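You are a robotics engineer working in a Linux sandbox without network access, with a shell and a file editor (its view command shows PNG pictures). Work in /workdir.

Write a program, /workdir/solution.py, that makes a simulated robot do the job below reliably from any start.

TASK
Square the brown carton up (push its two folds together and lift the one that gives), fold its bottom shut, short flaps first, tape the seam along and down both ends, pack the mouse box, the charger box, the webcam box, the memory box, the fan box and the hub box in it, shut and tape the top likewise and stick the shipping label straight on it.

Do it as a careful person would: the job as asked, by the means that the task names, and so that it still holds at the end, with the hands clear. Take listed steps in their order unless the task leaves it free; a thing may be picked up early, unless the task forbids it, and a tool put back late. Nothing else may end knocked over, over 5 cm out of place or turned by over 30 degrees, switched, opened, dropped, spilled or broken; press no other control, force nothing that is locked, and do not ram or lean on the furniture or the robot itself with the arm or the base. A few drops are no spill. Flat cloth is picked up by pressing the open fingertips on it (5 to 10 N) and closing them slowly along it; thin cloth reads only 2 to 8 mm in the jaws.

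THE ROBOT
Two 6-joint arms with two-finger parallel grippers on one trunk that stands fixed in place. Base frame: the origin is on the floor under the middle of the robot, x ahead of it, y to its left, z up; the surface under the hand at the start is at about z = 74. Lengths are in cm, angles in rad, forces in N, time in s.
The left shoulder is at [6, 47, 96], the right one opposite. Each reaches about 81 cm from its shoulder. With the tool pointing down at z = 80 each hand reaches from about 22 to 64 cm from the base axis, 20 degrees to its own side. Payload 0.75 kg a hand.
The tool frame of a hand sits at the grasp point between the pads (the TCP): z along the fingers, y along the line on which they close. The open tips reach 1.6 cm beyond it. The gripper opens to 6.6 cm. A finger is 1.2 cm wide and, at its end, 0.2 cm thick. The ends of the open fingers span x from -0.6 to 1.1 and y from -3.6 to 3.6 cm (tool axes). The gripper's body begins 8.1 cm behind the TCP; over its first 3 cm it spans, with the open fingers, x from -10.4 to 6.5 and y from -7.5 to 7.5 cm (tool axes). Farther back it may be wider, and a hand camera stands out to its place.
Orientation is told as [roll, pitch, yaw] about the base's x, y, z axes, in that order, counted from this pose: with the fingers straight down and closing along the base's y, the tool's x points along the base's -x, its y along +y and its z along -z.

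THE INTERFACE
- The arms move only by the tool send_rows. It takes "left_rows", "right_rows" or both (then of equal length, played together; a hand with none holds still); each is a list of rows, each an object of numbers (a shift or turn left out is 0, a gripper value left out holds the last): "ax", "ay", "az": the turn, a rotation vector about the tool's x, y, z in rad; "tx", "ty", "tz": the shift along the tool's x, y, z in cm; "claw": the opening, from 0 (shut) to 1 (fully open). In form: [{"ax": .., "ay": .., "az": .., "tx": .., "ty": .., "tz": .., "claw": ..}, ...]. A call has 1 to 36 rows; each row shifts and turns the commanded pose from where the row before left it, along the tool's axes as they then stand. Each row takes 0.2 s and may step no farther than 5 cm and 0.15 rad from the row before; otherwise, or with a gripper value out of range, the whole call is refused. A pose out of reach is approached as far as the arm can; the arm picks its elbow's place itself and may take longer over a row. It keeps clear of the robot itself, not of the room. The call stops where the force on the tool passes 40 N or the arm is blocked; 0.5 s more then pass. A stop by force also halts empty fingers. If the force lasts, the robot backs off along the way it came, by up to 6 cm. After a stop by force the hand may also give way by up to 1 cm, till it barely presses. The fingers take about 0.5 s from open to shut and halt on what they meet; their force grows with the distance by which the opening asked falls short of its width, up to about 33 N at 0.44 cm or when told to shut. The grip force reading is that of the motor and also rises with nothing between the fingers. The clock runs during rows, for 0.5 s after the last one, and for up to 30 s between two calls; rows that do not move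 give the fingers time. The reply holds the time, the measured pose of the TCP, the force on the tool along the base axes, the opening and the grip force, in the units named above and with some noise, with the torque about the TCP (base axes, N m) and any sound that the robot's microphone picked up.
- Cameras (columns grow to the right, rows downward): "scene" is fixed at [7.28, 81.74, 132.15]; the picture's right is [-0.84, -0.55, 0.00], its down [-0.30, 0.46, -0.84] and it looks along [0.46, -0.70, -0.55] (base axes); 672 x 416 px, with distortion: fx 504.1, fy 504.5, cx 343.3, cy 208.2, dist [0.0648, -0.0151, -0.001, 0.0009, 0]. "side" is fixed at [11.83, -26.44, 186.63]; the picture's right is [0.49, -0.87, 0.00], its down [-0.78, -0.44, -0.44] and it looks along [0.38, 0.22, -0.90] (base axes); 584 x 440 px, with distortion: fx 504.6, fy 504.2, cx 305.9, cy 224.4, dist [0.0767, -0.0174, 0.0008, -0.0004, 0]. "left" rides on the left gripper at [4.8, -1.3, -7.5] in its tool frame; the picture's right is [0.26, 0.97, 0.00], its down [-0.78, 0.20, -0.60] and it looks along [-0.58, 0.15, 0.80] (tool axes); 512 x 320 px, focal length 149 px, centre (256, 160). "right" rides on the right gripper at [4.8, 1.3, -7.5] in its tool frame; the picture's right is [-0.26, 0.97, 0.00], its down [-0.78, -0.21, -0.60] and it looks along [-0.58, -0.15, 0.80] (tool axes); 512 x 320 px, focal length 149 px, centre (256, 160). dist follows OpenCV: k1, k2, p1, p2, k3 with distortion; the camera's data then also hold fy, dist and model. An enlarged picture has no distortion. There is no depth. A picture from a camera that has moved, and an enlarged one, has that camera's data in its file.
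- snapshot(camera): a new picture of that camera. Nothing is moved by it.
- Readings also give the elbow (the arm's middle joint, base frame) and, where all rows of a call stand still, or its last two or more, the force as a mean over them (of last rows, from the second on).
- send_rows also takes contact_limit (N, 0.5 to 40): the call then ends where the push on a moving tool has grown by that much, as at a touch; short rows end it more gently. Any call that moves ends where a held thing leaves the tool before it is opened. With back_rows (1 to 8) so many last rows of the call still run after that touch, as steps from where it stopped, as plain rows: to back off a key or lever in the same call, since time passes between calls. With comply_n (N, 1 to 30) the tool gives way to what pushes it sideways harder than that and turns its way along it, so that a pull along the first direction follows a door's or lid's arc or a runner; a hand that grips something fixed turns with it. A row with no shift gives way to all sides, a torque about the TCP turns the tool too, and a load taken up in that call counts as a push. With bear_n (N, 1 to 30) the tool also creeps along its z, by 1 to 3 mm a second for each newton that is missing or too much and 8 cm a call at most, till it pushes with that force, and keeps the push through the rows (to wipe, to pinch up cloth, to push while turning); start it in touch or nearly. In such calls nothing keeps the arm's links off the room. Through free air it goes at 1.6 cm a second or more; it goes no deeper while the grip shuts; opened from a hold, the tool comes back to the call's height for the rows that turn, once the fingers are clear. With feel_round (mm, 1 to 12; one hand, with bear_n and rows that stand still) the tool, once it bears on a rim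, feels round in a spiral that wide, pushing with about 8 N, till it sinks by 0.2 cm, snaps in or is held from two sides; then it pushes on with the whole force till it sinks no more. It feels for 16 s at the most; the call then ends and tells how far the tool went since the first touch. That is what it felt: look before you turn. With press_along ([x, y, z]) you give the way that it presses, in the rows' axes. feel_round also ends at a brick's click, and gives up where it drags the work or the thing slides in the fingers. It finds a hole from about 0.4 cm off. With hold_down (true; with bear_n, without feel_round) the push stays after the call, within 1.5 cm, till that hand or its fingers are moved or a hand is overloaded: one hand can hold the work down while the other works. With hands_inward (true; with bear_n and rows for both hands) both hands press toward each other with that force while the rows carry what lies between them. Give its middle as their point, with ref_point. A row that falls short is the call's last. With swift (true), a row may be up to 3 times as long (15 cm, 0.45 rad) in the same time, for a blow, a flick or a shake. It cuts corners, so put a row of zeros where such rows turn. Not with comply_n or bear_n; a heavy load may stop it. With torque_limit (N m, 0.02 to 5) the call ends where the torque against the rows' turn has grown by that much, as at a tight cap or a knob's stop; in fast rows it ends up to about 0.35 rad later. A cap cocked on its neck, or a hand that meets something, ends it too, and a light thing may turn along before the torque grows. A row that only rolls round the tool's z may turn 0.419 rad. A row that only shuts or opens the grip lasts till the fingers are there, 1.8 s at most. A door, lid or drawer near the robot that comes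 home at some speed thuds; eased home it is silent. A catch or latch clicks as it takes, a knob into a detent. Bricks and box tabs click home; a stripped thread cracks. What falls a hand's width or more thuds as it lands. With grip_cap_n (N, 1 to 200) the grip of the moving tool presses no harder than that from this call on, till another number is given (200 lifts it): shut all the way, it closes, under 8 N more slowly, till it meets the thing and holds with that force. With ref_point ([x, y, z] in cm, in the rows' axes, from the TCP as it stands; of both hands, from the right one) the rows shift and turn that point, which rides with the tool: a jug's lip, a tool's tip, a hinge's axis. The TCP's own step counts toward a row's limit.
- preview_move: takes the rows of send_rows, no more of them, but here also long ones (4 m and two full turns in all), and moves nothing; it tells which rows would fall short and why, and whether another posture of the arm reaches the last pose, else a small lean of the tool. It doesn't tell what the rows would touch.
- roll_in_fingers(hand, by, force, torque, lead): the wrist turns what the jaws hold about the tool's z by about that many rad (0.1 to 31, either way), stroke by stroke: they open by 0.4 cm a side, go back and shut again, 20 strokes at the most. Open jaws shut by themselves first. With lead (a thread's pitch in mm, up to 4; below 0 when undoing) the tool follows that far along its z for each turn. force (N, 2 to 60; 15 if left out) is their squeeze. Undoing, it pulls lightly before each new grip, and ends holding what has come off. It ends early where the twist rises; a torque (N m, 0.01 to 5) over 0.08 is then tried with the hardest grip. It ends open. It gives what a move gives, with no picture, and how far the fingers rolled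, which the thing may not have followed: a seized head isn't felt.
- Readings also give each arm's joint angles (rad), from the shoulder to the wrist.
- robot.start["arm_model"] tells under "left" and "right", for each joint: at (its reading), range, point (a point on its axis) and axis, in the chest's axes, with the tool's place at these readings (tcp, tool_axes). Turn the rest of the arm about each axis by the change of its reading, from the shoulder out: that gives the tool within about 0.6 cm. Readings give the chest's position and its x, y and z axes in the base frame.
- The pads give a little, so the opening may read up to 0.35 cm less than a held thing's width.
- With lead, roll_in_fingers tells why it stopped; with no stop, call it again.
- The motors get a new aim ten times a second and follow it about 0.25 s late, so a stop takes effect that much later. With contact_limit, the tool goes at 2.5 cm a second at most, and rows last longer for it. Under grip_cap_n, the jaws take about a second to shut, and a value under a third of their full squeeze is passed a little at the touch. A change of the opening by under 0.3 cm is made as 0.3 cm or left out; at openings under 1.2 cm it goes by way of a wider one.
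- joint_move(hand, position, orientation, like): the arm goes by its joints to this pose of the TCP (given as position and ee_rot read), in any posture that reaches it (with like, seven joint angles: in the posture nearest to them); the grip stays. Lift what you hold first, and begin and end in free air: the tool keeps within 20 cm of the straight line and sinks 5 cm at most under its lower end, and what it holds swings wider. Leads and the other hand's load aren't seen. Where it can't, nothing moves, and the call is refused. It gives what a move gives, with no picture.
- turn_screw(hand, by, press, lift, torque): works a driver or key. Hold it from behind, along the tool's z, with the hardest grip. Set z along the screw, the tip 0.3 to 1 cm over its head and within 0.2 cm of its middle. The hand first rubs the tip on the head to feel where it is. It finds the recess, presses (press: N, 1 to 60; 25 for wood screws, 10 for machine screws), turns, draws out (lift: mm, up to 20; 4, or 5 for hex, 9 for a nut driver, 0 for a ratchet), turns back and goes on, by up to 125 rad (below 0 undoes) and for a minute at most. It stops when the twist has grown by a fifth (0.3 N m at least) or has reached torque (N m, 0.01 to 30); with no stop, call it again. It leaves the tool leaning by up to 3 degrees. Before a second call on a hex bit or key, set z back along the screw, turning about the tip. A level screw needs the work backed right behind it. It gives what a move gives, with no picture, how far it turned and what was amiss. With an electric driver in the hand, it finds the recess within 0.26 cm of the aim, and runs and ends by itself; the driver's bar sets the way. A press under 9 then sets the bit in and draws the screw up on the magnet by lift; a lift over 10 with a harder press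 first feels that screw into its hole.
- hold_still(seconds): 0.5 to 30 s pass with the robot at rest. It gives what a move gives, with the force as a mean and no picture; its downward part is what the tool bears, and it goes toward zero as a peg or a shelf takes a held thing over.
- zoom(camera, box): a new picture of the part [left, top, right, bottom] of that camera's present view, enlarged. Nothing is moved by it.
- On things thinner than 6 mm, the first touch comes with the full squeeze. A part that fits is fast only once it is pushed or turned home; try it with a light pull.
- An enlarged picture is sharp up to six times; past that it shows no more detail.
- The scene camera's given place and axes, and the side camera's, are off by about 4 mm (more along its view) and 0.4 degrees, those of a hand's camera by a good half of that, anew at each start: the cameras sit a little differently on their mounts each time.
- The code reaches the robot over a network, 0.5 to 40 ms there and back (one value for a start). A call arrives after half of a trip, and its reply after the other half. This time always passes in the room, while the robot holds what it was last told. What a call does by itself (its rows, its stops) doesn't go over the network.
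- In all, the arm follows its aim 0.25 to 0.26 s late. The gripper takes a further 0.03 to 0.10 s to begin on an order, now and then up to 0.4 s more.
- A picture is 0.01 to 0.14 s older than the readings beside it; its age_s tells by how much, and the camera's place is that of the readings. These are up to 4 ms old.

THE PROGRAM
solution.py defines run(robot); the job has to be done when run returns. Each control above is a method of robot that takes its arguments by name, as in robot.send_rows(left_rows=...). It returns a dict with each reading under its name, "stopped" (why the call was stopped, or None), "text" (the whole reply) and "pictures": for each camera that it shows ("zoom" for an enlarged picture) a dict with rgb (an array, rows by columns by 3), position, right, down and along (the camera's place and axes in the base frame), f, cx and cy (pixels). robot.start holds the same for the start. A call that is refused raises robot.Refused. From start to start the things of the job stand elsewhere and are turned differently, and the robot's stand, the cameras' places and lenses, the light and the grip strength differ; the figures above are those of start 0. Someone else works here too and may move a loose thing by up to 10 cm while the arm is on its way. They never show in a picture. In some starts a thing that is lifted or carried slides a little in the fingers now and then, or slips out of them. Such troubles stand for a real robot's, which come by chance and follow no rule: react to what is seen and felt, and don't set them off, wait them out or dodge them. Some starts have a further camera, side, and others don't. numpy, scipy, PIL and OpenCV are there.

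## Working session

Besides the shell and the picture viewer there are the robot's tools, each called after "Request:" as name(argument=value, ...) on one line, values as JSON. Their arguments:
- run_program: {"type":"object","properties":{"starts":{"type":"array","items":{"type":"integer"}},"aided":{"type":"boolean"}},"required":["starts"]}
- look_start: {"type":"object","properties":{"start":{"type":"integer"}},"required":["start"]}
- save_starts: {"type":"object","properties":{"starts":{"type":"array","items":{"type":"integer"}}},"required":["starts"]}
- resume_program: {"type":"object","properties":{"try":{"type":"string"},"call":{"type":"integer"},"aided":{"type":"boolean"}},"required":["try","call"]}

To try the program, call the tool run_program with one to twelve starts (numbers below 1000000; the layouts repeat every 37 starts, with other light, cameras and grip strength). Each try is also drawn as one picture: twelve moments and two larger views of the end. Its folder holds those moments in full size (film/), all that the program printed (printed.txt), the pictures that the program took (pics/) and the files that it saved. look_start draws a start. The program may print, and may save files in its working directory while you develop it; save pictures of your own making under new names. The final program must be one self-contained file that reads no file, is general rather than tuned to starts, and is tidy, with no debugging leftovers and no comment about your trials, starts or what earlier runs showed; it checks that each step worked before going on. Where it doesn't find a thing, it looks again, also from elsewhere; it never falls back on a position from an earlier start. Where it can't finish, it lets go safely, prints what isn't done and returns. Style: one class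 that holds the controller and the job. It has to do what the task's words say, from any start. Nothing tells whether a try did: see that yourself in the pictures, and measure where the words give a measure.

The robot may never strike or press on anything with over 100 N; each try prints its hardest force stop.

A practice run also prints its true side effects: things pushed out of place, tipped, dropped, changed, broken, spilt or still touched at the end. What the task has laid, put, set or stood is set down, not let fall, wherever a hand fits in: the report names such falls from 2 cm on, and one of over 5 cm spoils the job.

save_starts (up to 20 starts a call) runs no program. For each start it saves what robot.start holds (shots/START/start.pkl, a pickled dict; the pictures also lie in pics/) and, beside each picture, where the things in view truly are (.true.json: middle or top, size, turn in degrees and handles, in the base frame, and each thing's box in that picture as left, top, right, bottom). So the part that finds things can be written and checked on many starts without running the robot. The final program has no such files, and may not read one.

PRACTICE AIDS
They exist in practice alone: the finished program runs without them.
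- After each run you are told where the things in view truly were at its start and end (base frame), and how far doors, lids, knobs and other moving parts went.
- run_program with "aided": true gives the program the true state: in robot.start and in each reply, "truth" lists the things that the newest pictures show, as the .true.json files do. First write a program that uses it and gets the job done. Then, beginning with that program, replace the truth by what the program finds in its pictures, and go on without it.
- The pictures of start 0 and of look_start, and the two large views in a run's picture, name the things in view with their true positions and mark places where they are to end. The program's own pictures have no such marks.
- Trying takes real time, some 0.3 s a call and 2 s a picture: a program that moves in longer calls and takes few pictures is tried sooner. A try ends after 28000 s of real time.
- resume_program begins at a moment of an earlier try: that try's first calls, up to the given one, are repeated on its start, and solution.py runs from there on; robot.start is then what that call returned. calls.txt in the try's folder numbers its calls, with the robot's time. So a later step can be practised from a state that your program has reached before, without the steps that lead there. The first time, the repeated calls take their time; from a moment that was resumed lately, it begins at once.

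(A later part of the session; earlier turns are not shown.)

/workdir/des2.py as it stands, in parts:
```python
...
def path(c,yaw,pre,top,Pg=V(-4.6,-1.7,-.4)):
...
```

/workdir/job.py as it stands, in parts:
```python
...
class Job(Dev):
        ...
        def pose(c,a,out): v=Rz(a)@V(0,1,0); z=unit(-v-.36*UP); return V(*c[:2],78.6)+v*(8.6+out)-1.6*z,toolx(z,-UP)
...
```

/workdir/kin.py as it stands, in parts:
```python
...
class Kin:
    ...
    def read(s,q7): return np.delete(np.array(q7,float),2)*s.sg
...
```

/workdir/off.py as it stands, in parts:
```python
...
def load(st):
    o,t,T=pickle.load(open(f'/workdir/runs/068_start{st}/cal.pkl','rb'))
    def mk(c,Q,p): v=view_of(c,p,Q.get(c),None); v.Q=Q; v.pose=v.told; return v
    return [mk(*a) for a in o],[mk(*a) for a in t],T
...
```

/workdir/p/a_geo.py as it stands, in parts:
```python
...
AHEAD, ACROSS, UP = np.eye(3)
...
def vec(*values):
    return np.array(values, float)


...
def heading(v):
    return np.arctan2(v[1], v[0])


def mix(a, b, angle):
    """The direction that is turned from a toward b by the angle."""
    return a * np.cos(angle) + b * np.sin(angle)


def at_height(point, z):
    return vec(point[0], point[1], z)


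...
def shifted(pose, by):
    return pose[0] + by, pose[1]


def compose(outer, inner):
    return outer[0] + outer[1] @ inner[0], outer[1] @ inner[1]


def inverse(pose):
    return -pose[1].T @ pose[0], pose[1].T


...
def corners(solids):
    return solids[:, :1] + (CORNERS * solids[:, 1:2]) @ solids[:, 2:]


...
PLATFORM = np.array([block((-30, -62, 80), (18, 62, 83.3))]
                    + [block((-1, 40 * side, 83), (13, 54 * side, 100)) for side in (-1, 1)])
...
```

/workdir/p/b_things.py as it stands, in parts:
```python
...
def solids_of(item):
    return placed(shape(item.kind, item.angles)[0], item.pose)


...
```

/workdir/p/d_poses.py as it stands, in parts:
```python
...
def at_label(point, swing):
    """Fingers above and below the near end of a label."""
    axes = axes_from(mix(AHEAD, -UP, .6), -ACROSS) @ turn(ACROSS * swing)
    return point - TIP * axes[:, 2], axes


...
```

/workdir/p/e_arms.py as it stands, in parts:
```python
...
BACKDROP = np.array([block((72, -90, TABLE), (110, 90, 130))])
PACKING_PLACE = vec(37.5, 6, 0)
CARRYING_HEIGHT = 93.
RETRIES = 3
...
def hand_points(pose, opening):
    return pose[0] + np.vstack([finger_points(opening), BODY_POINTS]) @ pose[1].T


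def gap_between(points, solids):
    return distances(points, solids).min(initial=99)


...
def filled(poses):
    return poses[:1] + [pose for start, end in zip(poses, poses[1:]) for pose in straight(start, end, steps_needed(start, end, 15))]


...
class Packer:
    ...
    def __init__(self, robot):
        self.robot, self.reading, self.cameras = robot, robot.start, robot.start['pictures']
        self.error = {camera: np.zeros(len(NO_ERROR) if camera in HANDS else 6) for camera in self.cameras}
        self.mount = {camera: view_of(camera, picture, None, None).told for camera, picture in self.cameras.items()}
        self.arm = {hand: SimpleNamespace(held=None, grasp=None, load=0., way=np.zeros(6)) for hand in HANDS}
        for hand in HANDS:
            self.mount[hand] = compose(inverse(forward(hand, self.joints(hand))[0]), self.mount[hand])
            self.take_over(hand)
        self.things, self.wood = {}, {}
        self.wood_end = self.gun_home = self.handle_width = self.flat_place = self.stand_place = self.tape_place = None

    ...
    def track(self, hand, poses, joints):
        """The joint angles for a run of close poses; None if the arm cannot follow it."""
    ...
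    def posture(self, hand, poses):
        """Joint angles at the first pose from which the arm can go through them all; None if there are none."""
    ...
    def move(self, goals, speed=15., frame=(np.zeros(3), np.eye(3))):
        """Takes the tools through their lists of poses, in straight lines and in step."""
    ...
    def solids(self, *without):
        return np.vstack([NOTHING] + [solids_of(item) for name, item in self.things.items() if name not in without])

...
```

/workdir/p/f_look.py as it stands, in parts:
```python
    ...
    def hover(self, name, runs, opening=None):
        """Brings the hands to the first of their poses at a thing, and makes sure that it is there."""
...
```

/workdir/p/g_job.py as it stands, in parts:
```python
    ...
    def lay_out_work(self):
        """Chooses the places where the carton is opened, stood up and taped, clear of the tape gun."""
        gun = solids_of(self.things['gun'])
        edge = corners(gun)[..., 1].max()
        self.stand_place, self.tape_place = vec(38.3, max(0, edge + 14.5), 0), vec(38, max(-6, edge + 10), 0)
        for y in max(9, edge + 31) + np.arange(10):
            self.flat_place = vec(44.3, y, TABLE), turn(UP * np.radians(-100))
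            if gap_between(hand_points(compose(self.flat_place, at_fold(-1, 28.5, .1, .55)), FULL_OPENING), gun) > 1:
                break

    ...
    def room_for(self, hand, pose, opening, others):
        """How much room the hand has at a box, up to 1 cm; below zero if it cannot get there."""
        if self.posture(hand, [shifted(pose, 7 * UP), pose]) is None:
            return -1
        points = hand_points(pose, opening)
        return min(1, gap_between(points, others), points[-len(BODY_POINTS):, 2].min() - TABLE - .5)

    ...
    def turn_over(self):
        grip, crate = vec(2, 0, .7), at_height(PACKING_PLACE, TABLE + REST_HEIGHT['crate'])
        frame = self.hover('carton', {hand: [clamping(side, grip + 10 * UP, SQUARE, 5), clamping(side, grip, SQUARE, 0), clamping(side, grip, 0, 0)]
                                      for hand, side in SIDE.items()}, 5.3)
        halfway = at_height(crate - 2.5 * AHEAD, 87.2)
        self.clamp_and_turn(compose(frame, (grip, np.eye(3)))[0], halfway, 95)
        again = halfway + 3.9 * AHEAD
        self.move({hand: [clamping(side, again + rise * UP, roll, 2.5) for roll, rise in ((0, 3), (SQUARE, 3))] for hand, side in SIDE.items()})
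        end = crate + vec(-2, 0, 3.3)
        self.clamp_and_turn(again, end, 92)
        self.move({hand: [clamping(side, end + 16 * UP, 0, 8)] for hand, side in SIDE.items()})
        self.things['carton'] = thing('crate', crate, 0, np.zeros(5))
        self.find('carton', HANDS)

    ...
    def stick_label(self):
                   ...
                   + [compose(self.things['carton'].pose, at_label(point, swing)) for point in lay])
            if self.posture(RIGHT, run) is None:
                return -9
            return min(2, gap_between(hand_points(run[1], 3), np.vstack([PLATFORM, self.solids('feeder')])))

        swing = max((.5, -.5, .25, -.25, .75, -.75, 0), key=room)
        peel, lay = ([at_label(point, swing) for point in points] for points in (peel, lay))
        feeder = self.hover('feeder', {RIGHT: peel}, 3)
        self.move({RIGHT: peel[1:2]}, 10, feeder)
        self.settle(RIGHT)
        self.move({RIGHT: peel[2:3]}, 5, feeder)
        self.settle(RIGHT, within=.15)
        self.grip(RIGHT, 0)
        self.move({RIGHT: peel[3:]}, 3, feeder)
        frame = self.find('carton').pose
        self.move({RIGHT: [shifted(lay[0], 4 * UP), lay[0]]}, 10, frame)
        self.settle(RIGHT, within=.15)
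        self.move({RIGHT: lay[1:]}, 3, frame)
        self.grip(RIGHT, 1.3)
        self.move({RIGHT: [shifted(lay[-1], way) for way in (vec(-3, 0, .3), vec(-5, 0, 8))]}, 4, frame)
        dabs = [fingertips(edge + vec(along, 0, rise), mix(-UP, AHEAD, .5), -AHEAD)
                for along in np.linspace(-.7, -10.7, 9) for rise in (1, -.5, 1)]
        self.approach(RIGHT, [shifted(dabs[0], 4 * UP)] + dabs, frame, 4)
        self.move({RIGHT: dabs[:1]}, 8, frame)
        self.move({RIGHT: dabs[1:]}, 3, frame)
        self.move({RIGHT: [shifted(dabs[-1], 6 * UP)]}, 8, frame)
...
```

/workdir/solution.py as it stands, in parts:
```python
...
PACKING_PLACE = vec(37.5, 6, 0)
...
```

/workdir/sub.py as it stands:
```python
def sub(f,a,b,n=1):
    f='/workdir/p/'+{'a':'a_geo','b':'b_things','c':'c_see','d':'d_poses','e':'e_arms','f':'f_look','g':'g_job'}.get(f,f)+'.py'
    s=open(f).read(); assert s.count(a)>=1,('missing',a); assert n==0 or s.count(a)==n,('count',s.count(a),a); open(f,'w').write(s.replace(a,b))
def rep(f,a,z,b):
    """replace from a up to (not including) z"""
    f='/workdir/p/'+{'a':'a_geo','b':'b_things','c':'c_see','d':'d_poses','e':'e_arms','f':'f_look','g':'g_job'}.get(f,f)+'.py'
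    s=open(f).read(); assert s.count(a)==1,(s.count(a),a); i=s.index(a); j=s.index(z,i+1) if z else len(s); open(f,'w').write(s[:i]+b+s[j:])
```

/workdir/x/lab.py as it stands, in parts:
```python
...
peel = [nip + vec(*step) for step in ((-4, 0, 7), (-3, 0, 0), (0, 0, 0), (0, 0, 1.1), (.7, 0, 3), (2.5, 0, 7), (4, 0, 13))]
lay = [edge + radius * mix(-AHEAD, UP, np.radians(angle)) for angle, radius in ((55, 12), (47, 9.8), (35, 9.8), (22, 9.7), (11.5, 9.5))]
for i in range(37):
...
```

```bash
cd /workdir && cat p/c_see.py
```

```text
# ---------------------------------------------------------------- seeing

def view_of(camera, picture, joints, hidden):
    """A picture without distortion, with the solids that may hide things in it."""
    u, _, vt = np.linalg.svd(np.column_stack([picture['right'], picture['down'], picture['along']]))
    return SimpleNamespace(camera=camera, joints=joints, rgb=picture['rgb'], told=(vec(*picture['position']), u @ vt),
                           focal=picture['f'], middle=vec(picture['cx'], picture['cy']), hidden=hidden, pose=None,
                           size=vec(*picture['rgb'].shape[1::-1]), shades=np.log(picture['rgb'].astype('f4') + 30))


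def camera_pose(view, error):
    """Where the camera truly stood, given the error of its arm or of its mount."""
    if view.joints is None:
        return view.told[0] + error[:3], turn(error[3:]) @ view.told[1]
    place, axes = compose(inverse(forward(view.camera, view.joints)[0]), view.told)
    return compose(forward(view.camera, view.joints, error)[0], (place + error[12:15], turn(error[15:]) @ axes))


def project(view, points):
    local = (points - view.pose[0]) @ view.pose[1]
    return local[..., :2] / np.maximum(local[..., 2:], 1e-3) * view.focal + view.middle


def within(view, pixels):
    return ((pixels > 1) & (pixels < view.size - 2)).all(-1)


def in_sight(view, points, solids=NOTHING):
    return within(view, project(view, points)) & ~crossed(view.pose[0], points, np.vstack([view.hidden, solids]))


def sample(image, pixels, outside=0):
    flat = pixels.reshape(-1, pixels.shape[-2], 2).clip(-999, 9999).astype('f4')
    values = cv2.remap(image, flat, None, cv2.INTER_LINEAR, borderValue=outside)
    return values.reshape(pixels.shape[:-1] + image.shape[2:])


def shadow(view, solids):
    """The pixels that the solids cover."""
    mask = np.zeros(view.rgb.shape[:2], 'u1')
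    for ends in corners(solids[distances(view.pose[0][None], solids)[:, 0] > .5]):
        points = np.linspace(*ends[BOX_EDGES.T], 12).reshape(-1, 3)
        points = points[(points - view.pose[0]) @ view.pose[1][:, 2] > 1]
        if len(points) > 2:
            cv2.fillConvexPoly(mask, cv2.convexHull(project(view, points).astype('i4')), 1)
    return mask > 0


def between(values, low, high, soft):
    return np.clip(np.minimum(values - low, high - values) / soft + .5, 0, 1)


# Ranges of hue, saturation and brightness, in a picture that is balanced so that the table looks like WOOD.
WOOD = vec(.5, .41, .325)
ANY_HUE = -99, 299
COLOURS = {'hub': [(ANY_HUE, (-1, .5), (-1, .29)), (ANY_HUE, (-1, .17), (0, .45))], 'white': [(ANY_HUE, (-1, .19), (.42, 9))],
           'fan': [((-30, 14), (.3, 2), (.2, 9))], 'memory': [((80, 175), (.16, 2), (.1, 9))],
           'webcam': [((40, 70), (.5, 2), (.3, 9))], 'mouse': [((190, 255), (.2, 2), (.15, 9))],
           'card': [((32, 62), (.22, .62), (.2, 9))], 'gun': [((-30, 14), (.35, 2), (.2, 9)), ((10, 44), (.56, 2), (.2, 9))]}
COLOUR_OF = {'charger': 'white', 'feeder': 'white', 'label': 'white', 'lying': 'card', 'tube': 'card', 'crate': 'card'}


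def balanced(view):
    """The picture's hue, saturation and brightness."""
    hsv = cv2.cvtColor(cv2.GaussianBlur(view.rgb.astype('f4'), (0, 0), 1.2) * (WOOD / view.wood).astype('f4'), cv2.COLOR_RGB2HSV)
    return wrap(hsv[..., 0] - 90, 360) + 90, hsv[..., 1], hsv[..., 2]


def evidence(view, item, others):
    """For each pixel: from -1 to 1, whether it has the thing's colour, and whether it is in sight."""
    channels = balanced(view)
    like = np.max([np.prod([between(c, *r, soft) for c, r, soft in zip(channels, ranges, (4, .1, .1))], 0)
                   for ranges in COLOURS[COLOUR_OF.get(item.kind, item.kind)]], 0)
    eye, points = view.pose[0], lattice(solids_of(item), 4)
    in_line, in_front = (crossings(eye, points, others, reach).any(1) for reach in (9, 1 - 1 / norm(points - eye)))
    sight = ~shadow(view, view.hidden)
    return np.dstack([np.where(shadow(view, others[in_front | ~in_line]), -.5, 2 * like - 1) * sight, sight]).astype('f4')


def grid(middle, half_x, half_y, step):
    x, y = (np.arange(-(half // step), half // step + 1) * step for half in (half_x, half_y))
    return middle + np.dstack(np.meshgrid(x, y)) @ np.eye(3)[:2]


def spots(item, views, images, half_x, half_y, count=5):
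    """The places round the thing's own where there is a patch of its colour and size."""
    painted = placed(shape(item.kind, item.angles)[2], item.pose)
    ends = corners(painted).reshape(-1, 3)
    middle, size = ends.mean(0), np.sqrt(np.ptp(ends[:, :2], axis=0).prod()) / 2.5
    points = grid(middle, half_x + size, half_y + size, 1.)
    colour, sight = np.sum([sample(image, project(view, points)) for view, image in zip(views, images)], 0).transpose(2, 0, 1)
    colour = (colour - .3) / (sight + .3)
    patch = cv2.morphologyEx(colour, cv2.MORPH_TOPHAT, np.ones((int(2.2 * size) * 2 + 1,) * 2, 'u1'))
    patch = cv2.GaussianBlur(patch, (0, 0), size * .7)
    peaks = np.flatnonzero((patch == cv2.dilate(patch, np.ones((7, 7), 'u1'))) & (patch > .4 * patch.max()))
    return item.pose[0] - middle + points.reshape(-1, 3)[peaks[np.argsort(-patch.flat[peaks])[:count]]]


def search(item, views, images, radius, turns):
    """The thing, shifted and turned on the level to where its outline best fits its colour."""
    _, edges, painted = shape(item.kind, item.angles)
    edges = edges[::max(1, len(edges) // 120)]
    shifts = grid(0 * UP, radius, radius, max(.5, radius / 8)).reshape(-1, 3)
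    score, seen = np.zeros((2, len(turns), len(shifts)))
    for view, image in zip(views, images):
        for i, angle in enumerate(turns):
            pose = item.pose[0], turn(UP * angle) @ item.pose[1]
            ends = edges @ pose[1].T + pose[0]
            aside = max(.55, radius / 8) * unit(np.cross(ends[:, 1] - ends[:, 0], ends[:, 0] - view.pose[0]))
            points = np.vstack([ends.mean(1) + aside, ends.mean(1) - aside])
            inside = crossed(view.pose[0], points, placed(painted, pose), 9)
            rim = np.tile(inside[:len(ends)] != inside[len(ends):], 2)
            if rim.any():
                values = sample(image, project(view, points[rim] + shifts[:, None]))
                score[i] += values[..., 0] @ (2. * inside[rim] - 1) / rim.sum()
                seen[i] += values[..., 1].mean(1)
    score /= seen + .3
    i, j = np.unravel_index(score.argmax(), score.shape)
    return thing(item.kind, item.pose[0] + shifts[j], 0, item.angles, turn(UP * turns[i]) @ item.pose[1]), score[i, j]


def world_edges(item):
    return shape(item.kind, item.angles)[1] @ item.pose[1].T + item.pose[0]


def edge_marks(view, ends, solids, reach):
    """Across each edge that is in sight: where, in cm from it, the picture has edges, and how clear they are."""
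    eye = view.pose[0]
    probes = np.linspace(ends[:, 0], ends[:, 1], 7, axis=1)[:, 1:-1]
    pixels = project(view, probes)
    scale = view.focal / np.maximum((ends.mean(1) - eye) @ view.pose[1][:, 2], 1)
    along = (pixels[:, -1] - pixels[:, 0])
    index = np.flatnonzero(within(view, pixels).all(1) & (norm(along) > np.maximum(2.5, .3 * scale)))
    points = probes[index, ::2].reshape(-1, 3)
    covered = crossed(eye, points, grown(solids, -np.minimum(.04, solids[:, 1] / 2)), 1 - .1 / norm(points - eye))
    index = index[~(covered | crossed(eye, points, view.hidden)).reshape(-1, 3).any(1)]
    if not len(index):
        return None
    normal, scale = unit(along[index]) @ [[0, 1], [-1, 0]], scale[index]
    step = np.maximum(reach / 14, .6 / scale)
    offsets = np.arange(-16, 17) * step[:, None]
    grid = pixels[index, :, None] + (normal * scale[:, None])[:, None, None] * offsets[:, None, :, None]
    profile = sample(view.shades, grid.clip(0, view.size - 1)).mean(1)
    contrast = norm(profile[:, 2:] - profile[:, :-2])
    before, peak, after = contrast[:, :-2], contrast[:, 1:-1], contrast[:, 2:]
    fine = .5 * (after - before) / np.maximum(2 * peak - before - after, 1e-6)
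    clear = ((peak > before) & (peak >= after)) * peak ** 2 / (peak ** 2 + .07 ** 2)
    return SimpleNamespace(view=view, index=index, pixels=project(view, ends[index].mean(1)), normal=normal / scale[:, None],
                           offsets=offsets[:, 2:-2] + fine.clip(-.5, .5) * step[:, None], clear=clear,
                           noise=np.hypot(.07, .5 / scale))


def edge_shifts(marks, ends):
    return np.concatenate([((project(m.view, ends[m.index].mean(1)) - m.pixels) * m.normal).sum(1) for m in marks])


def fit(item, views, others, freedom, reaches=(1., .5)):
    """The thing, moved within its freedom till its edges lie on those of the pictures.

    Its quality is the share of the edges in sight that were found, its doubt the uncertainty that is left.
    """
    free = np.flatnonzero(freedom)
    basis = np.diag(freedom)[free]
    moved, best = np.zeros(len(free)), item
    for reach in reaches:
        ends, solids = world_edges(best), np.vstack([solids_of(best), others])
        marks = [m for m in (edge_marks(view, ends, solids, reach) for view in views) if m]
        if not marks:
            return SimpleNamespace(**{**vars(item), 'quality': 0., 'doubt': freedom + 9, 'marks': []})
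        slopes = np.column_stack([edge_shifts(marks, world_edges(nudged(item, moved @ basis + 1e-3 * b))) / 1e-3 for b in basis])
        offsets, clear, noise = (np.concatenate([getattr(m, key) for m in marks]) for key in ('offsets', 'clear', 'noise'))
        step = np.zeros(len(free))
        for width in np.r_[np.geomspace(reach / 2.5, .04, 8), .04, .04]:
            spread = np.hypot(width, noise)
            chance = clear * np.exp(-.5 * ((offsets - (slopes @ step)[:, None]) / spread[:, None]) ** 2)
            total = chance.sum(1)
            target, weight = (chance * offsets).sum(1) / (total + 1e-9), total / (total + .15) / spread ** 2
            normal = slopes.T @ (slopes * weight[:, None]) + np.eye(len(free))
            step = np.linalg.solve(normal, slopes.T @ (weight * target) - moved)
        moved += step
        best = nudged(item, moved @ basis)
    best.quality = np.average(np.minimum(total / .6, 1), weights=1 / noise)
    best.doubt = np.zeros(len(freedom))
    best.doubt[free] = freedom[free] * np.sqrt(np.diag(np.linalg.inv(normal)))
    best.marks = marks, target, weight
    return best


ON_TABLE = vec(2, 2, 0, 0, 0, .3)
ALL_ROUND = np.radians(np.arange(-180, 180, 12))
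HALF_ROUND = np.radians(np.arange(-90, 90, 12))


def polished(match, views, others, freedom):
    """The best of the fits that begin a little off this one."""
    sizes = np.r_[[.8] * 3, [.09] * 3, [.2] * len(match.angles)]
    hops = [hop * times for hop in np.diag(sizes)[freedom > .05 * sizes] for times in ((1, -1, 2, -2) if hop[6:].any() else (1, -1))]
    for _ in range(3):
        if match.quality > .94:
            break
        other = max((fit(nudged(match, hop), views, others, freedom) for hop in hops), key=lambda other: other.quality)
        if other.quality < match.quality + .02:
            break
        match = other
    return match


def best_match(item, views, others, freedom, half=None):
    """The thing as the pictures show it, near its own place or, with a half size, in a field round that."""
    images = [evidence(view, item, others) for view in views]
    radius, little = 2.5 if item.kind in BOXES else 4, np.radians(np.arange(-16, 17, 4))

    def rated(match):
        match.colour = search(match, views, images, 0, [0])[1]
        match.rating = match.quality + match.colour / 2
        return match.rating

    guesses = [item, search(item, views, images, radius, little)[0]] if half is None else []
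    for place in () if half is None else spots(item, views, images, *half):
        near = [i for i, view in enumerate(views) if within(view, project(view, place))] or [0]
        some = [views[i] for i in near], [images[i] for i in near]
        guess = search(thing(item.kind, place, 0, item.angles, item.pose[1]), *some, 2 * radius, ALL_ROUND if item.kind == 'gun' else HALF_ROUND)[0]
        guesses.append(search(guess, *some, radius, little)[0])
    matches = sorted((fit(guess, views, others, freedom) for guess in guesses), key=rated)[-1:]
    return max(matches + [polished(match, views, others, freedom) for match in matches], key=rated, default=None)


# ---------------------------------------------------------------- calibration

CALIBRATION_POSTURES = np.array([PARK, (-.18, .11, 2.12, 1.65, 1.09, 1.41), (1.04, .9, .57, -.32, 2.02, .35),
                                 (.92, -.7, 2.8, -1.78, .63, -.44), (1.11, .8, .62, -.9, 1.55, -2.23),
                                 (.08, .31, 1.61, .48, 1.46, -1.15), (1.38, .47, 1.72, 1.66, -1.16, 1.22)])
ARM_SPREAD = np.r_[np.radians([1, 1, 1, 4, 3, 4]), .5, .5, .2, np.radians([.4] * 3), [.2] * 3, np.radians([.23] * 3)]
MOUNT_SPREAD = np.r_[[.4] * 3, np.radians([.4] * 3)]
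SLOPE = mix(UP, AHEAD, np.radians(30))
FEATURE_PLANES = ((vec(70, 35, TABLE) + 36 * SLOPE, -SLOPE, (70, 38), 9), (vec(75, 60, 76), -AHEAD, (120, 55), 7))


def features(view, corner, down, size, scale):
    """Features of the picture as it falls on a plane: their places on it, rays, descriptors and sizes."""
    plane = np.array([-ACROSS, down]) / scale
    pixels = project(view, corner + np.dstack(np.meshgrid(*(np.arange(n * scale) for n in size))) @ plane)
    image = sample(cv2.cvtColor(view.rgb, cv2.COLOR_RGB2GRAY), pixels)
    sift = cv2.SIFT_create(1500, contrastThreshold=.02, enable_precise_upscale=True)
    mask = cv2.erode(within(view, pixels).astype('u1'), np.ones((9, 9), 'u1'))
    points = list({point.pt: point for point in sift.detect(image, mask)}.values())
    if len(points) < 6:
        return None
    for point in points:
        point.angle = 0
    points, descriptors = sift.compute(image, points)
    places = corner + np.array([point.pt for point in points]) @ plane
    return (places, unit((places - view.pose[0]) @ view.pose[1]),
            np.sqrt(descriptors / descriptors.sum(1, keepdims=True)), np.log([point.size for point in points]))


def matched_rays(views):
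    """Rays of two views that meet the same feature: rows of both views' numbers and both rays."""
    rows = []
    for plane in FEATURE_PLANES:
        found = [(i, f) for i, f in enumerate(features(view, *plane) for view in views) if f]
        for (i, a), (j, b) in itertools.combinations(found, 2):
            cost = 2 - 2 * a[2] @ b[2].T
            cost[(norm(a[0][:, None] - b[0]) > 10) | (np.abs(a[3][:, None] - b[3]) > .5)] = 9
            partner, two = cost.argmin(1), np.partition(cost, 1, axis=1)[:, :2]
            good = (cost.argmin(0)[partner] == np.arange(len(cost))) & (two[:, 0] < .6 * np.minimum(two[:, 1], .5))
            if good.sum() >= 6:
                rows.append(np.c_[np.tile([i, j], (good.sum(), 1)), a[1][good], b[1][partner[good]]])
    return np.vstack(rows) if rows else np.zeros((0, 8))


def ray_misses(views, rays):
    """The angle by which the rays of each pair pass each other."""
    eyes, axes = (np.array(part) for part in zip(*(view.pose for view in views)))
    i, j = rays[:, :2].astype(int).T
    first, second = np.einsum('nij,nj->ni', axes[i], rays[:, 2:5]), np.einsum('nij,nj->ni', axes[j], rays[:, 5:])
    a, b = np.cross(eyes[j] - eyes[i], first), np.cross(eyes[j] - eyes[i], second)
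    return (a * second).sum(1) / (np.hypot(norm(a), norm(b)) + 1e-3)


def adjust(views, errors, rays, widths, fitted=()):
    """The errors of arms and mounts that make the rays meet and the edges of things on the table fit."""
    spread = {c: ARM_SPREAD if c in HANDS else MOUNT_SPREAD for c in errors}
    bounds = np.cumsum([len(s) for s in spread.values()])
    state = np.concatenate([errors[c] / spread[c] for c in errors] + [np.zeros(3 * len(fitted))])
    edge_weight = [item.marks[2] / 2 for item in fitted]

    def misses(state):
        *parts, moves = np.split(state, bounds)
        errors.update({c: part * spread[c] for c, part in zip(errors, parts)})
        for view in views:
            view.pose = camera_pose(view, errors[view.camera])
        out = [ray_misses(views, rays)]
        for item, (x, y, yaw) in zip(fitted, moves.reshape(-1, 3)):
            ends = world_edges(nudged(item, np.r_[x, y, 0, 0, 0, yaw / 5, 0 * item.angles]))
            out.append(edge_shifts(item.marks[0], ends) - item.marks[1])
        return np.concatenate(out)

    for width in widths:
        miss = misses(state)
        slopes = np.column_stack([(misses(state + 1e-4 * e) - miss) / 1e-4 for e in np.eye(len(state))])
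        step = 0 * state
        for _ in range(5):
            rest = (miss + slopes @ step)[:len(rays)]
            weight = np.concatenate([1 / (1 + (rest / width) ** 2) ** 2 / (2 * width) ** 2] + edge_weight)
            step = -np.linalg.solve(slopes.T @ (slopes * weight[:, None]) + np.eye(len(state)), slopes.T @ (weight * miss) + state)
        state = state + step
    return (np.abs(misses(state)[:len(rays)]) < .004).sum()
```

```bash
cd /workdir && cat > /tmp/e.py <<'EOF'
import sys; sys.path.insert(0,'/workdir')
from sub import *
sub('g',"return min(1, gap_between(points, others), points","return min(1, gap_between(points, np.vstack([PLATFORM, others])), points")
sub('e',"PACKING_PLACE = vec(37.5, 6, 0)\n","")
sub('e',"self.wood_end = self.gun_home = self.handle_width = self.flat_place = self.stand_place = self.tape_place = None",
 "self.wood_end = self.gun_home = self.handle_width = None\n        self.flat_place = self.stand_place = self.tape_place = self.packing_place = None")
sub('g',"at_height(PACKING_PLACE,","at_height(self.packing_place,")
sub('g','''opened, stood up and taped, clear of the tape gun."""''','''opened, stood up, taped and packed, clear of the tape gun."""''')
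sub('g',"        for y in max(9, edge + 31)","        self.packing_place = vec(37.5, max(6, edge + 24), 0)\n        for y in max(9, edge + 31)")
rep('g',"        lay = [edge + radius","        self.move({RIGHT: peel[1:2]}",'''        arc = (65, 15), (55, 12), (47, 9.8), (35, 9.8), (22, 9.7), (11.5, 9.5)
        lay = [edge + radius * mix(-AHEAD, UP, np.radians(angle)) for angle, radius in arc]
        feeder = self.things['feeder'].pose
        onward = compose(inverse(feeder), self.things['carton'].pose)

        def way(swing):
            return [at_label(point, swing) for point in peel] + [compose(onward, at_label(point, swing)) for point in lay]

        def merit(swing):
            """The hand needs room, and its wrist should not have to straighten."""
            run = [compose(feeder, pose) for pose in way(swing)]
            joints = self.posture(RIGHT, run)
            if joints is None:
                return -9
            bend = np.abs(self.track(RIGHT, filled(run), joints))[:, 4].min()
            return min(1.5, gap_between(hand_points(run[1], 3), np.vstack([PLATFORM, self.solids('feeder')]))) + min(1, 4 * bend)

        swing = max((-.5, .5, -.25, .25, -.75, .75, 0), key=merit)
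        feeder = self.hover('feeder', {RIGHT: way(swing)}, 3)
        peel, lay = ([at_label(point, swing) for point in points] for points in (peel, lay))
''')
sub('g',"self.move({RIGHT: [shifted(lay[0], 4 * UP), lay[0]]}, 10, frame)","self.move({RIGHT: lay[:2]}, 10, frame)")
sub('g',"self.move({RIGHT: lay[1:]}, 3, frame)","self.move({RIGHT: lay[2:]}, 3, frame)")
EOF
python3 /tmp/e.py && ./dryall
```

```text
9 FAIL a pose is out of reach @ ['attempt:36', 'spread_long_flaps:1563', 'bend_flaps:1554', 'hover:1109', 'approach:1026'] y0 22  tape_seam/r/torque:-5.4@1716 tape_end/r/torque:-6.2@33
12 ok y0 19  tape_end/r/torque:0.2@33
20 ok y0 16  tape_end/r/torque:0.3@34
27 FAIL a pose is out of reach @ ['attempt:36', 'spread_long_flaps:1563', 'bend_flaps:1554', 'hover:1109', 'approach:1026'] y0 19  tape_seam/r/torque:-2.3@1716 tape_end/r/torque:-3.1@33
28 ok y0 17  break_open/r/gun:0.4@1390 bend_past_square/l/plat:0.5@1416
29 ok y0 15  stick_label/r/carton:-0.0@1767
30 FAIL a pose is out of reach @ ['attempt:36', 'spread_long_flaps:1563', 'bend_flaps:1554', 'hover:1109', 'approach:1026'] y0 25  tape_seam/r/torque:-4.6@1716 tape_end/r/torque:-5.4@34
36 ok y0 9  stick_label/r/gun:-0.2@1760
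```

```bash
cd /workdir && for y in 8 10 11.5; do sed -i -E "s/self.packing_place = vec\(37.5, .*/self.packing_place = vec(37.5, np.clip(edge + 24, 6, $y), 0)/" p/g_job.py; echo "== $y"; (python3 dry2.py 9 27 > /tmp/a.txt & python3 dry2.py 30 19 > /tmp/b.txt; wait); cat /tmp/a.txt /tmp/b.txt | cut -c1-260; done; python3 - <<'EOF'
import glob,pickle
exec(''.join(open(f).read() for f in sorted(glob.glob('/workdir/p/[a-z]_*.py'))))
np.set_printoptions(precision=1,suppress=True,linewidth=170)
L=pickle.load(open('st/layouts.pkl','rb'))
for i in range(37):
    g=L[i]['gun']; c=corners(solids_of(g)).reshape(-1,3); k=c[:,1].argmax()
    if c[k,1]>-17: print(i,g.pose[0][:2],np.degrees(heading(g.pose[1][:,0])).round(),'edge',c[k,:2],'feeder',L[i]['feeder'].pose[0][:2])
EOF
```

```text
== 8
9 ok y0 22 calls 415 rows 2767 14s tape_seam/r/torque:-5.4@1716 tape_end/r/torque:-6.2@33
27 ok y0 19 calls 413 rows 2730 13s tape_seam/r/torque:-2.3@1716 tape_end/r/torque:-3.1@33
30 ok y0 25 calls 403 rows 2848 14s tape_seam/r/torque:-4.6@1716 tape_end/r/torque:-5.4@34 clamp_and_turn/r/gun:-0.3@1535
19 ok y0 21 calls 404 rows 2743 13s 
== 10
9 ok y0 22 calls 415 rows 2772 13s tape_seam/r/torque:-5.4@1716 tape_end/r/torque:-6.2@33
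27 ok y0 19 calls 413 rows 2736 14s tape_seam/r/torque:-2.3@1716 tape_end/r/torque:-3.1@33
30 ok y0 25 calls 403 rows 2851 13s tape_seam/r/torque:-4.6@1716 tape_end/r/torque:-5.4@34 clamp_and_turn/r/gun:0.4@1535
19 ok y0 21 calls 404 rows 2746 13s 
== 11.5
9 FAIL a pose is out of reach @ ['attempt:36', 'spread_long_flaps:1563', 'bend_flaps:1554', 'hover:1109', 'approach:1026'] y0 22 calls 211 rows 1375 8s tape_seam/r/torque:-5.4@1716 tape_end/r/torque:-6.2@33
27 FAIL a pose is out of reach @ ['attempt:36', 'spread_long_flaps:1563', 'bend_flaps:1554', 'hover:1109', 'approach:1026'] y0 19 calls 210 rows 1377 8s tape_seam/r/torque:-2.3@1716 tape_end/r/torque:-3.1@33
30 FAIL a pose is out of reach @ ['attempt:36', 'spread_long_flaps:1563', 'bend_flaps:1554', 'hover:1109', 'approach:1026'] y0 25 calls 198 rows 1374 8s tape_seam/r/torque:-4.6@1716 tape_end/r/torque:-5.4@34
19 ok y0 21 calls 404 rows 2746 14s 
2 [ 45.2 -20.8] -5.0 edge [ 48. -15.] feeder [ 57.3 -41.5]
6 [ 44.9 -22.5] 0.0 edge [ 49.8 -16.4] feeder [ 53.5 -37.5]
9 [ 52.1 -16. ] 2.0 edge [56.7 -9.7] feeder [ 47.3 -32.7]
10 [ 57.4 -21. ] -8.0 edge [ 60.5 -15.3] feeder [ 62.4 -37.4]
11 [ 44.9 -22.5] 0.0 edge [ 49.8 -16.4] feeder [ 53.5 -37.5]
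12 [ 45.6 -20.4] -6.0 edge [ 48.5 -14.6] feeder [ 57.4 -37.9]
13 [ 45.  -22.2] -3.0 edge [ 47.6 -16.2] feeder [ 53.5 -37.5]
16 [ 44.3 -22. ] 0.0 edge [ 49.2 -15.9] feeder [ 53.5 -37.5]
19 [ 42.2 -20.9] -7.0 edge [ 45.2 -15.2] feeder [ 43.7 -37.6]
20 [ 47.6 -21.5] 9.0 edge [ 51.5 -14.7] feeder [ 47. -41.]
21 [ 49.6 -21.2] -0.0 edge [ 51.9 -15.1] feeder [ 62.7 -38.5]
24 [ 50.3 -22.3] 1.0 edge [ 55.1 -16.1] feeder [ 51.9 -41. ]
27 [ 53.  -18.7] 9.0 edge [ 57. -12.] feeder [ 54.1 -37. ]
30 [ 43.6 -16.4] 1.0 edge [ 48.4 -10.3] feeder [ 43.2 -32.7]
32 [ 49.4 -22. ] -0.0 edge [ 51.7 -16. ] feeder [ 58.5 -37.5]
34 [ 44.9 -22.5] 0.0 edge [ 49.8 -16.4] feeder [ 53.5 -37.5]
```

```bash
cd /workdir && sed -i -E "s/self.packing_place = vec\(37.5, .*/self.packing_place = vec(37.5, np.clip(edge + 24, 6, 9.5), 0)/" p/g_job.py && ./build keep=1 tries=1 && cat sm sl
```

```text
#!/bin/bash
# summary of all starts of the newest (or given) run
R=${1:-$(ls -t /workdir/runs | head -1 | cut -d_ -f1)}
for d in $(ls -d /workdir/runs/${R}_* | sort -t_ -k2.6n); do echo "== $(basename $d): $(grep STEP $d/log.txt | tail -1 | cut -c1-60) | $(tail -1 $d/log.txt | cut -c1-60)"; grep -E "ERROR|STOPPED|REFUSED|MISS|NOTHING|Traceback|Error:|out of reach" $d/log.txt | grep -v ABORT | cut -c1-${W:-230} | head -${N:-6}; done
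#!/bin/bash
# ./sl RUN STEP [v]: log of one step
d=$(ls -d /workdir/runs/$1* | head -1)
awk -v s="$2" '/^STEP/{on=($2==s)} on' $d/log.txt | { [ -n "$3" ] && cat || grep -v "^    \."; } | sed -E 's/ +/ /g; s/\[ /[/g; s/ \]/]/g' | cut -c1-${W:-210}
```

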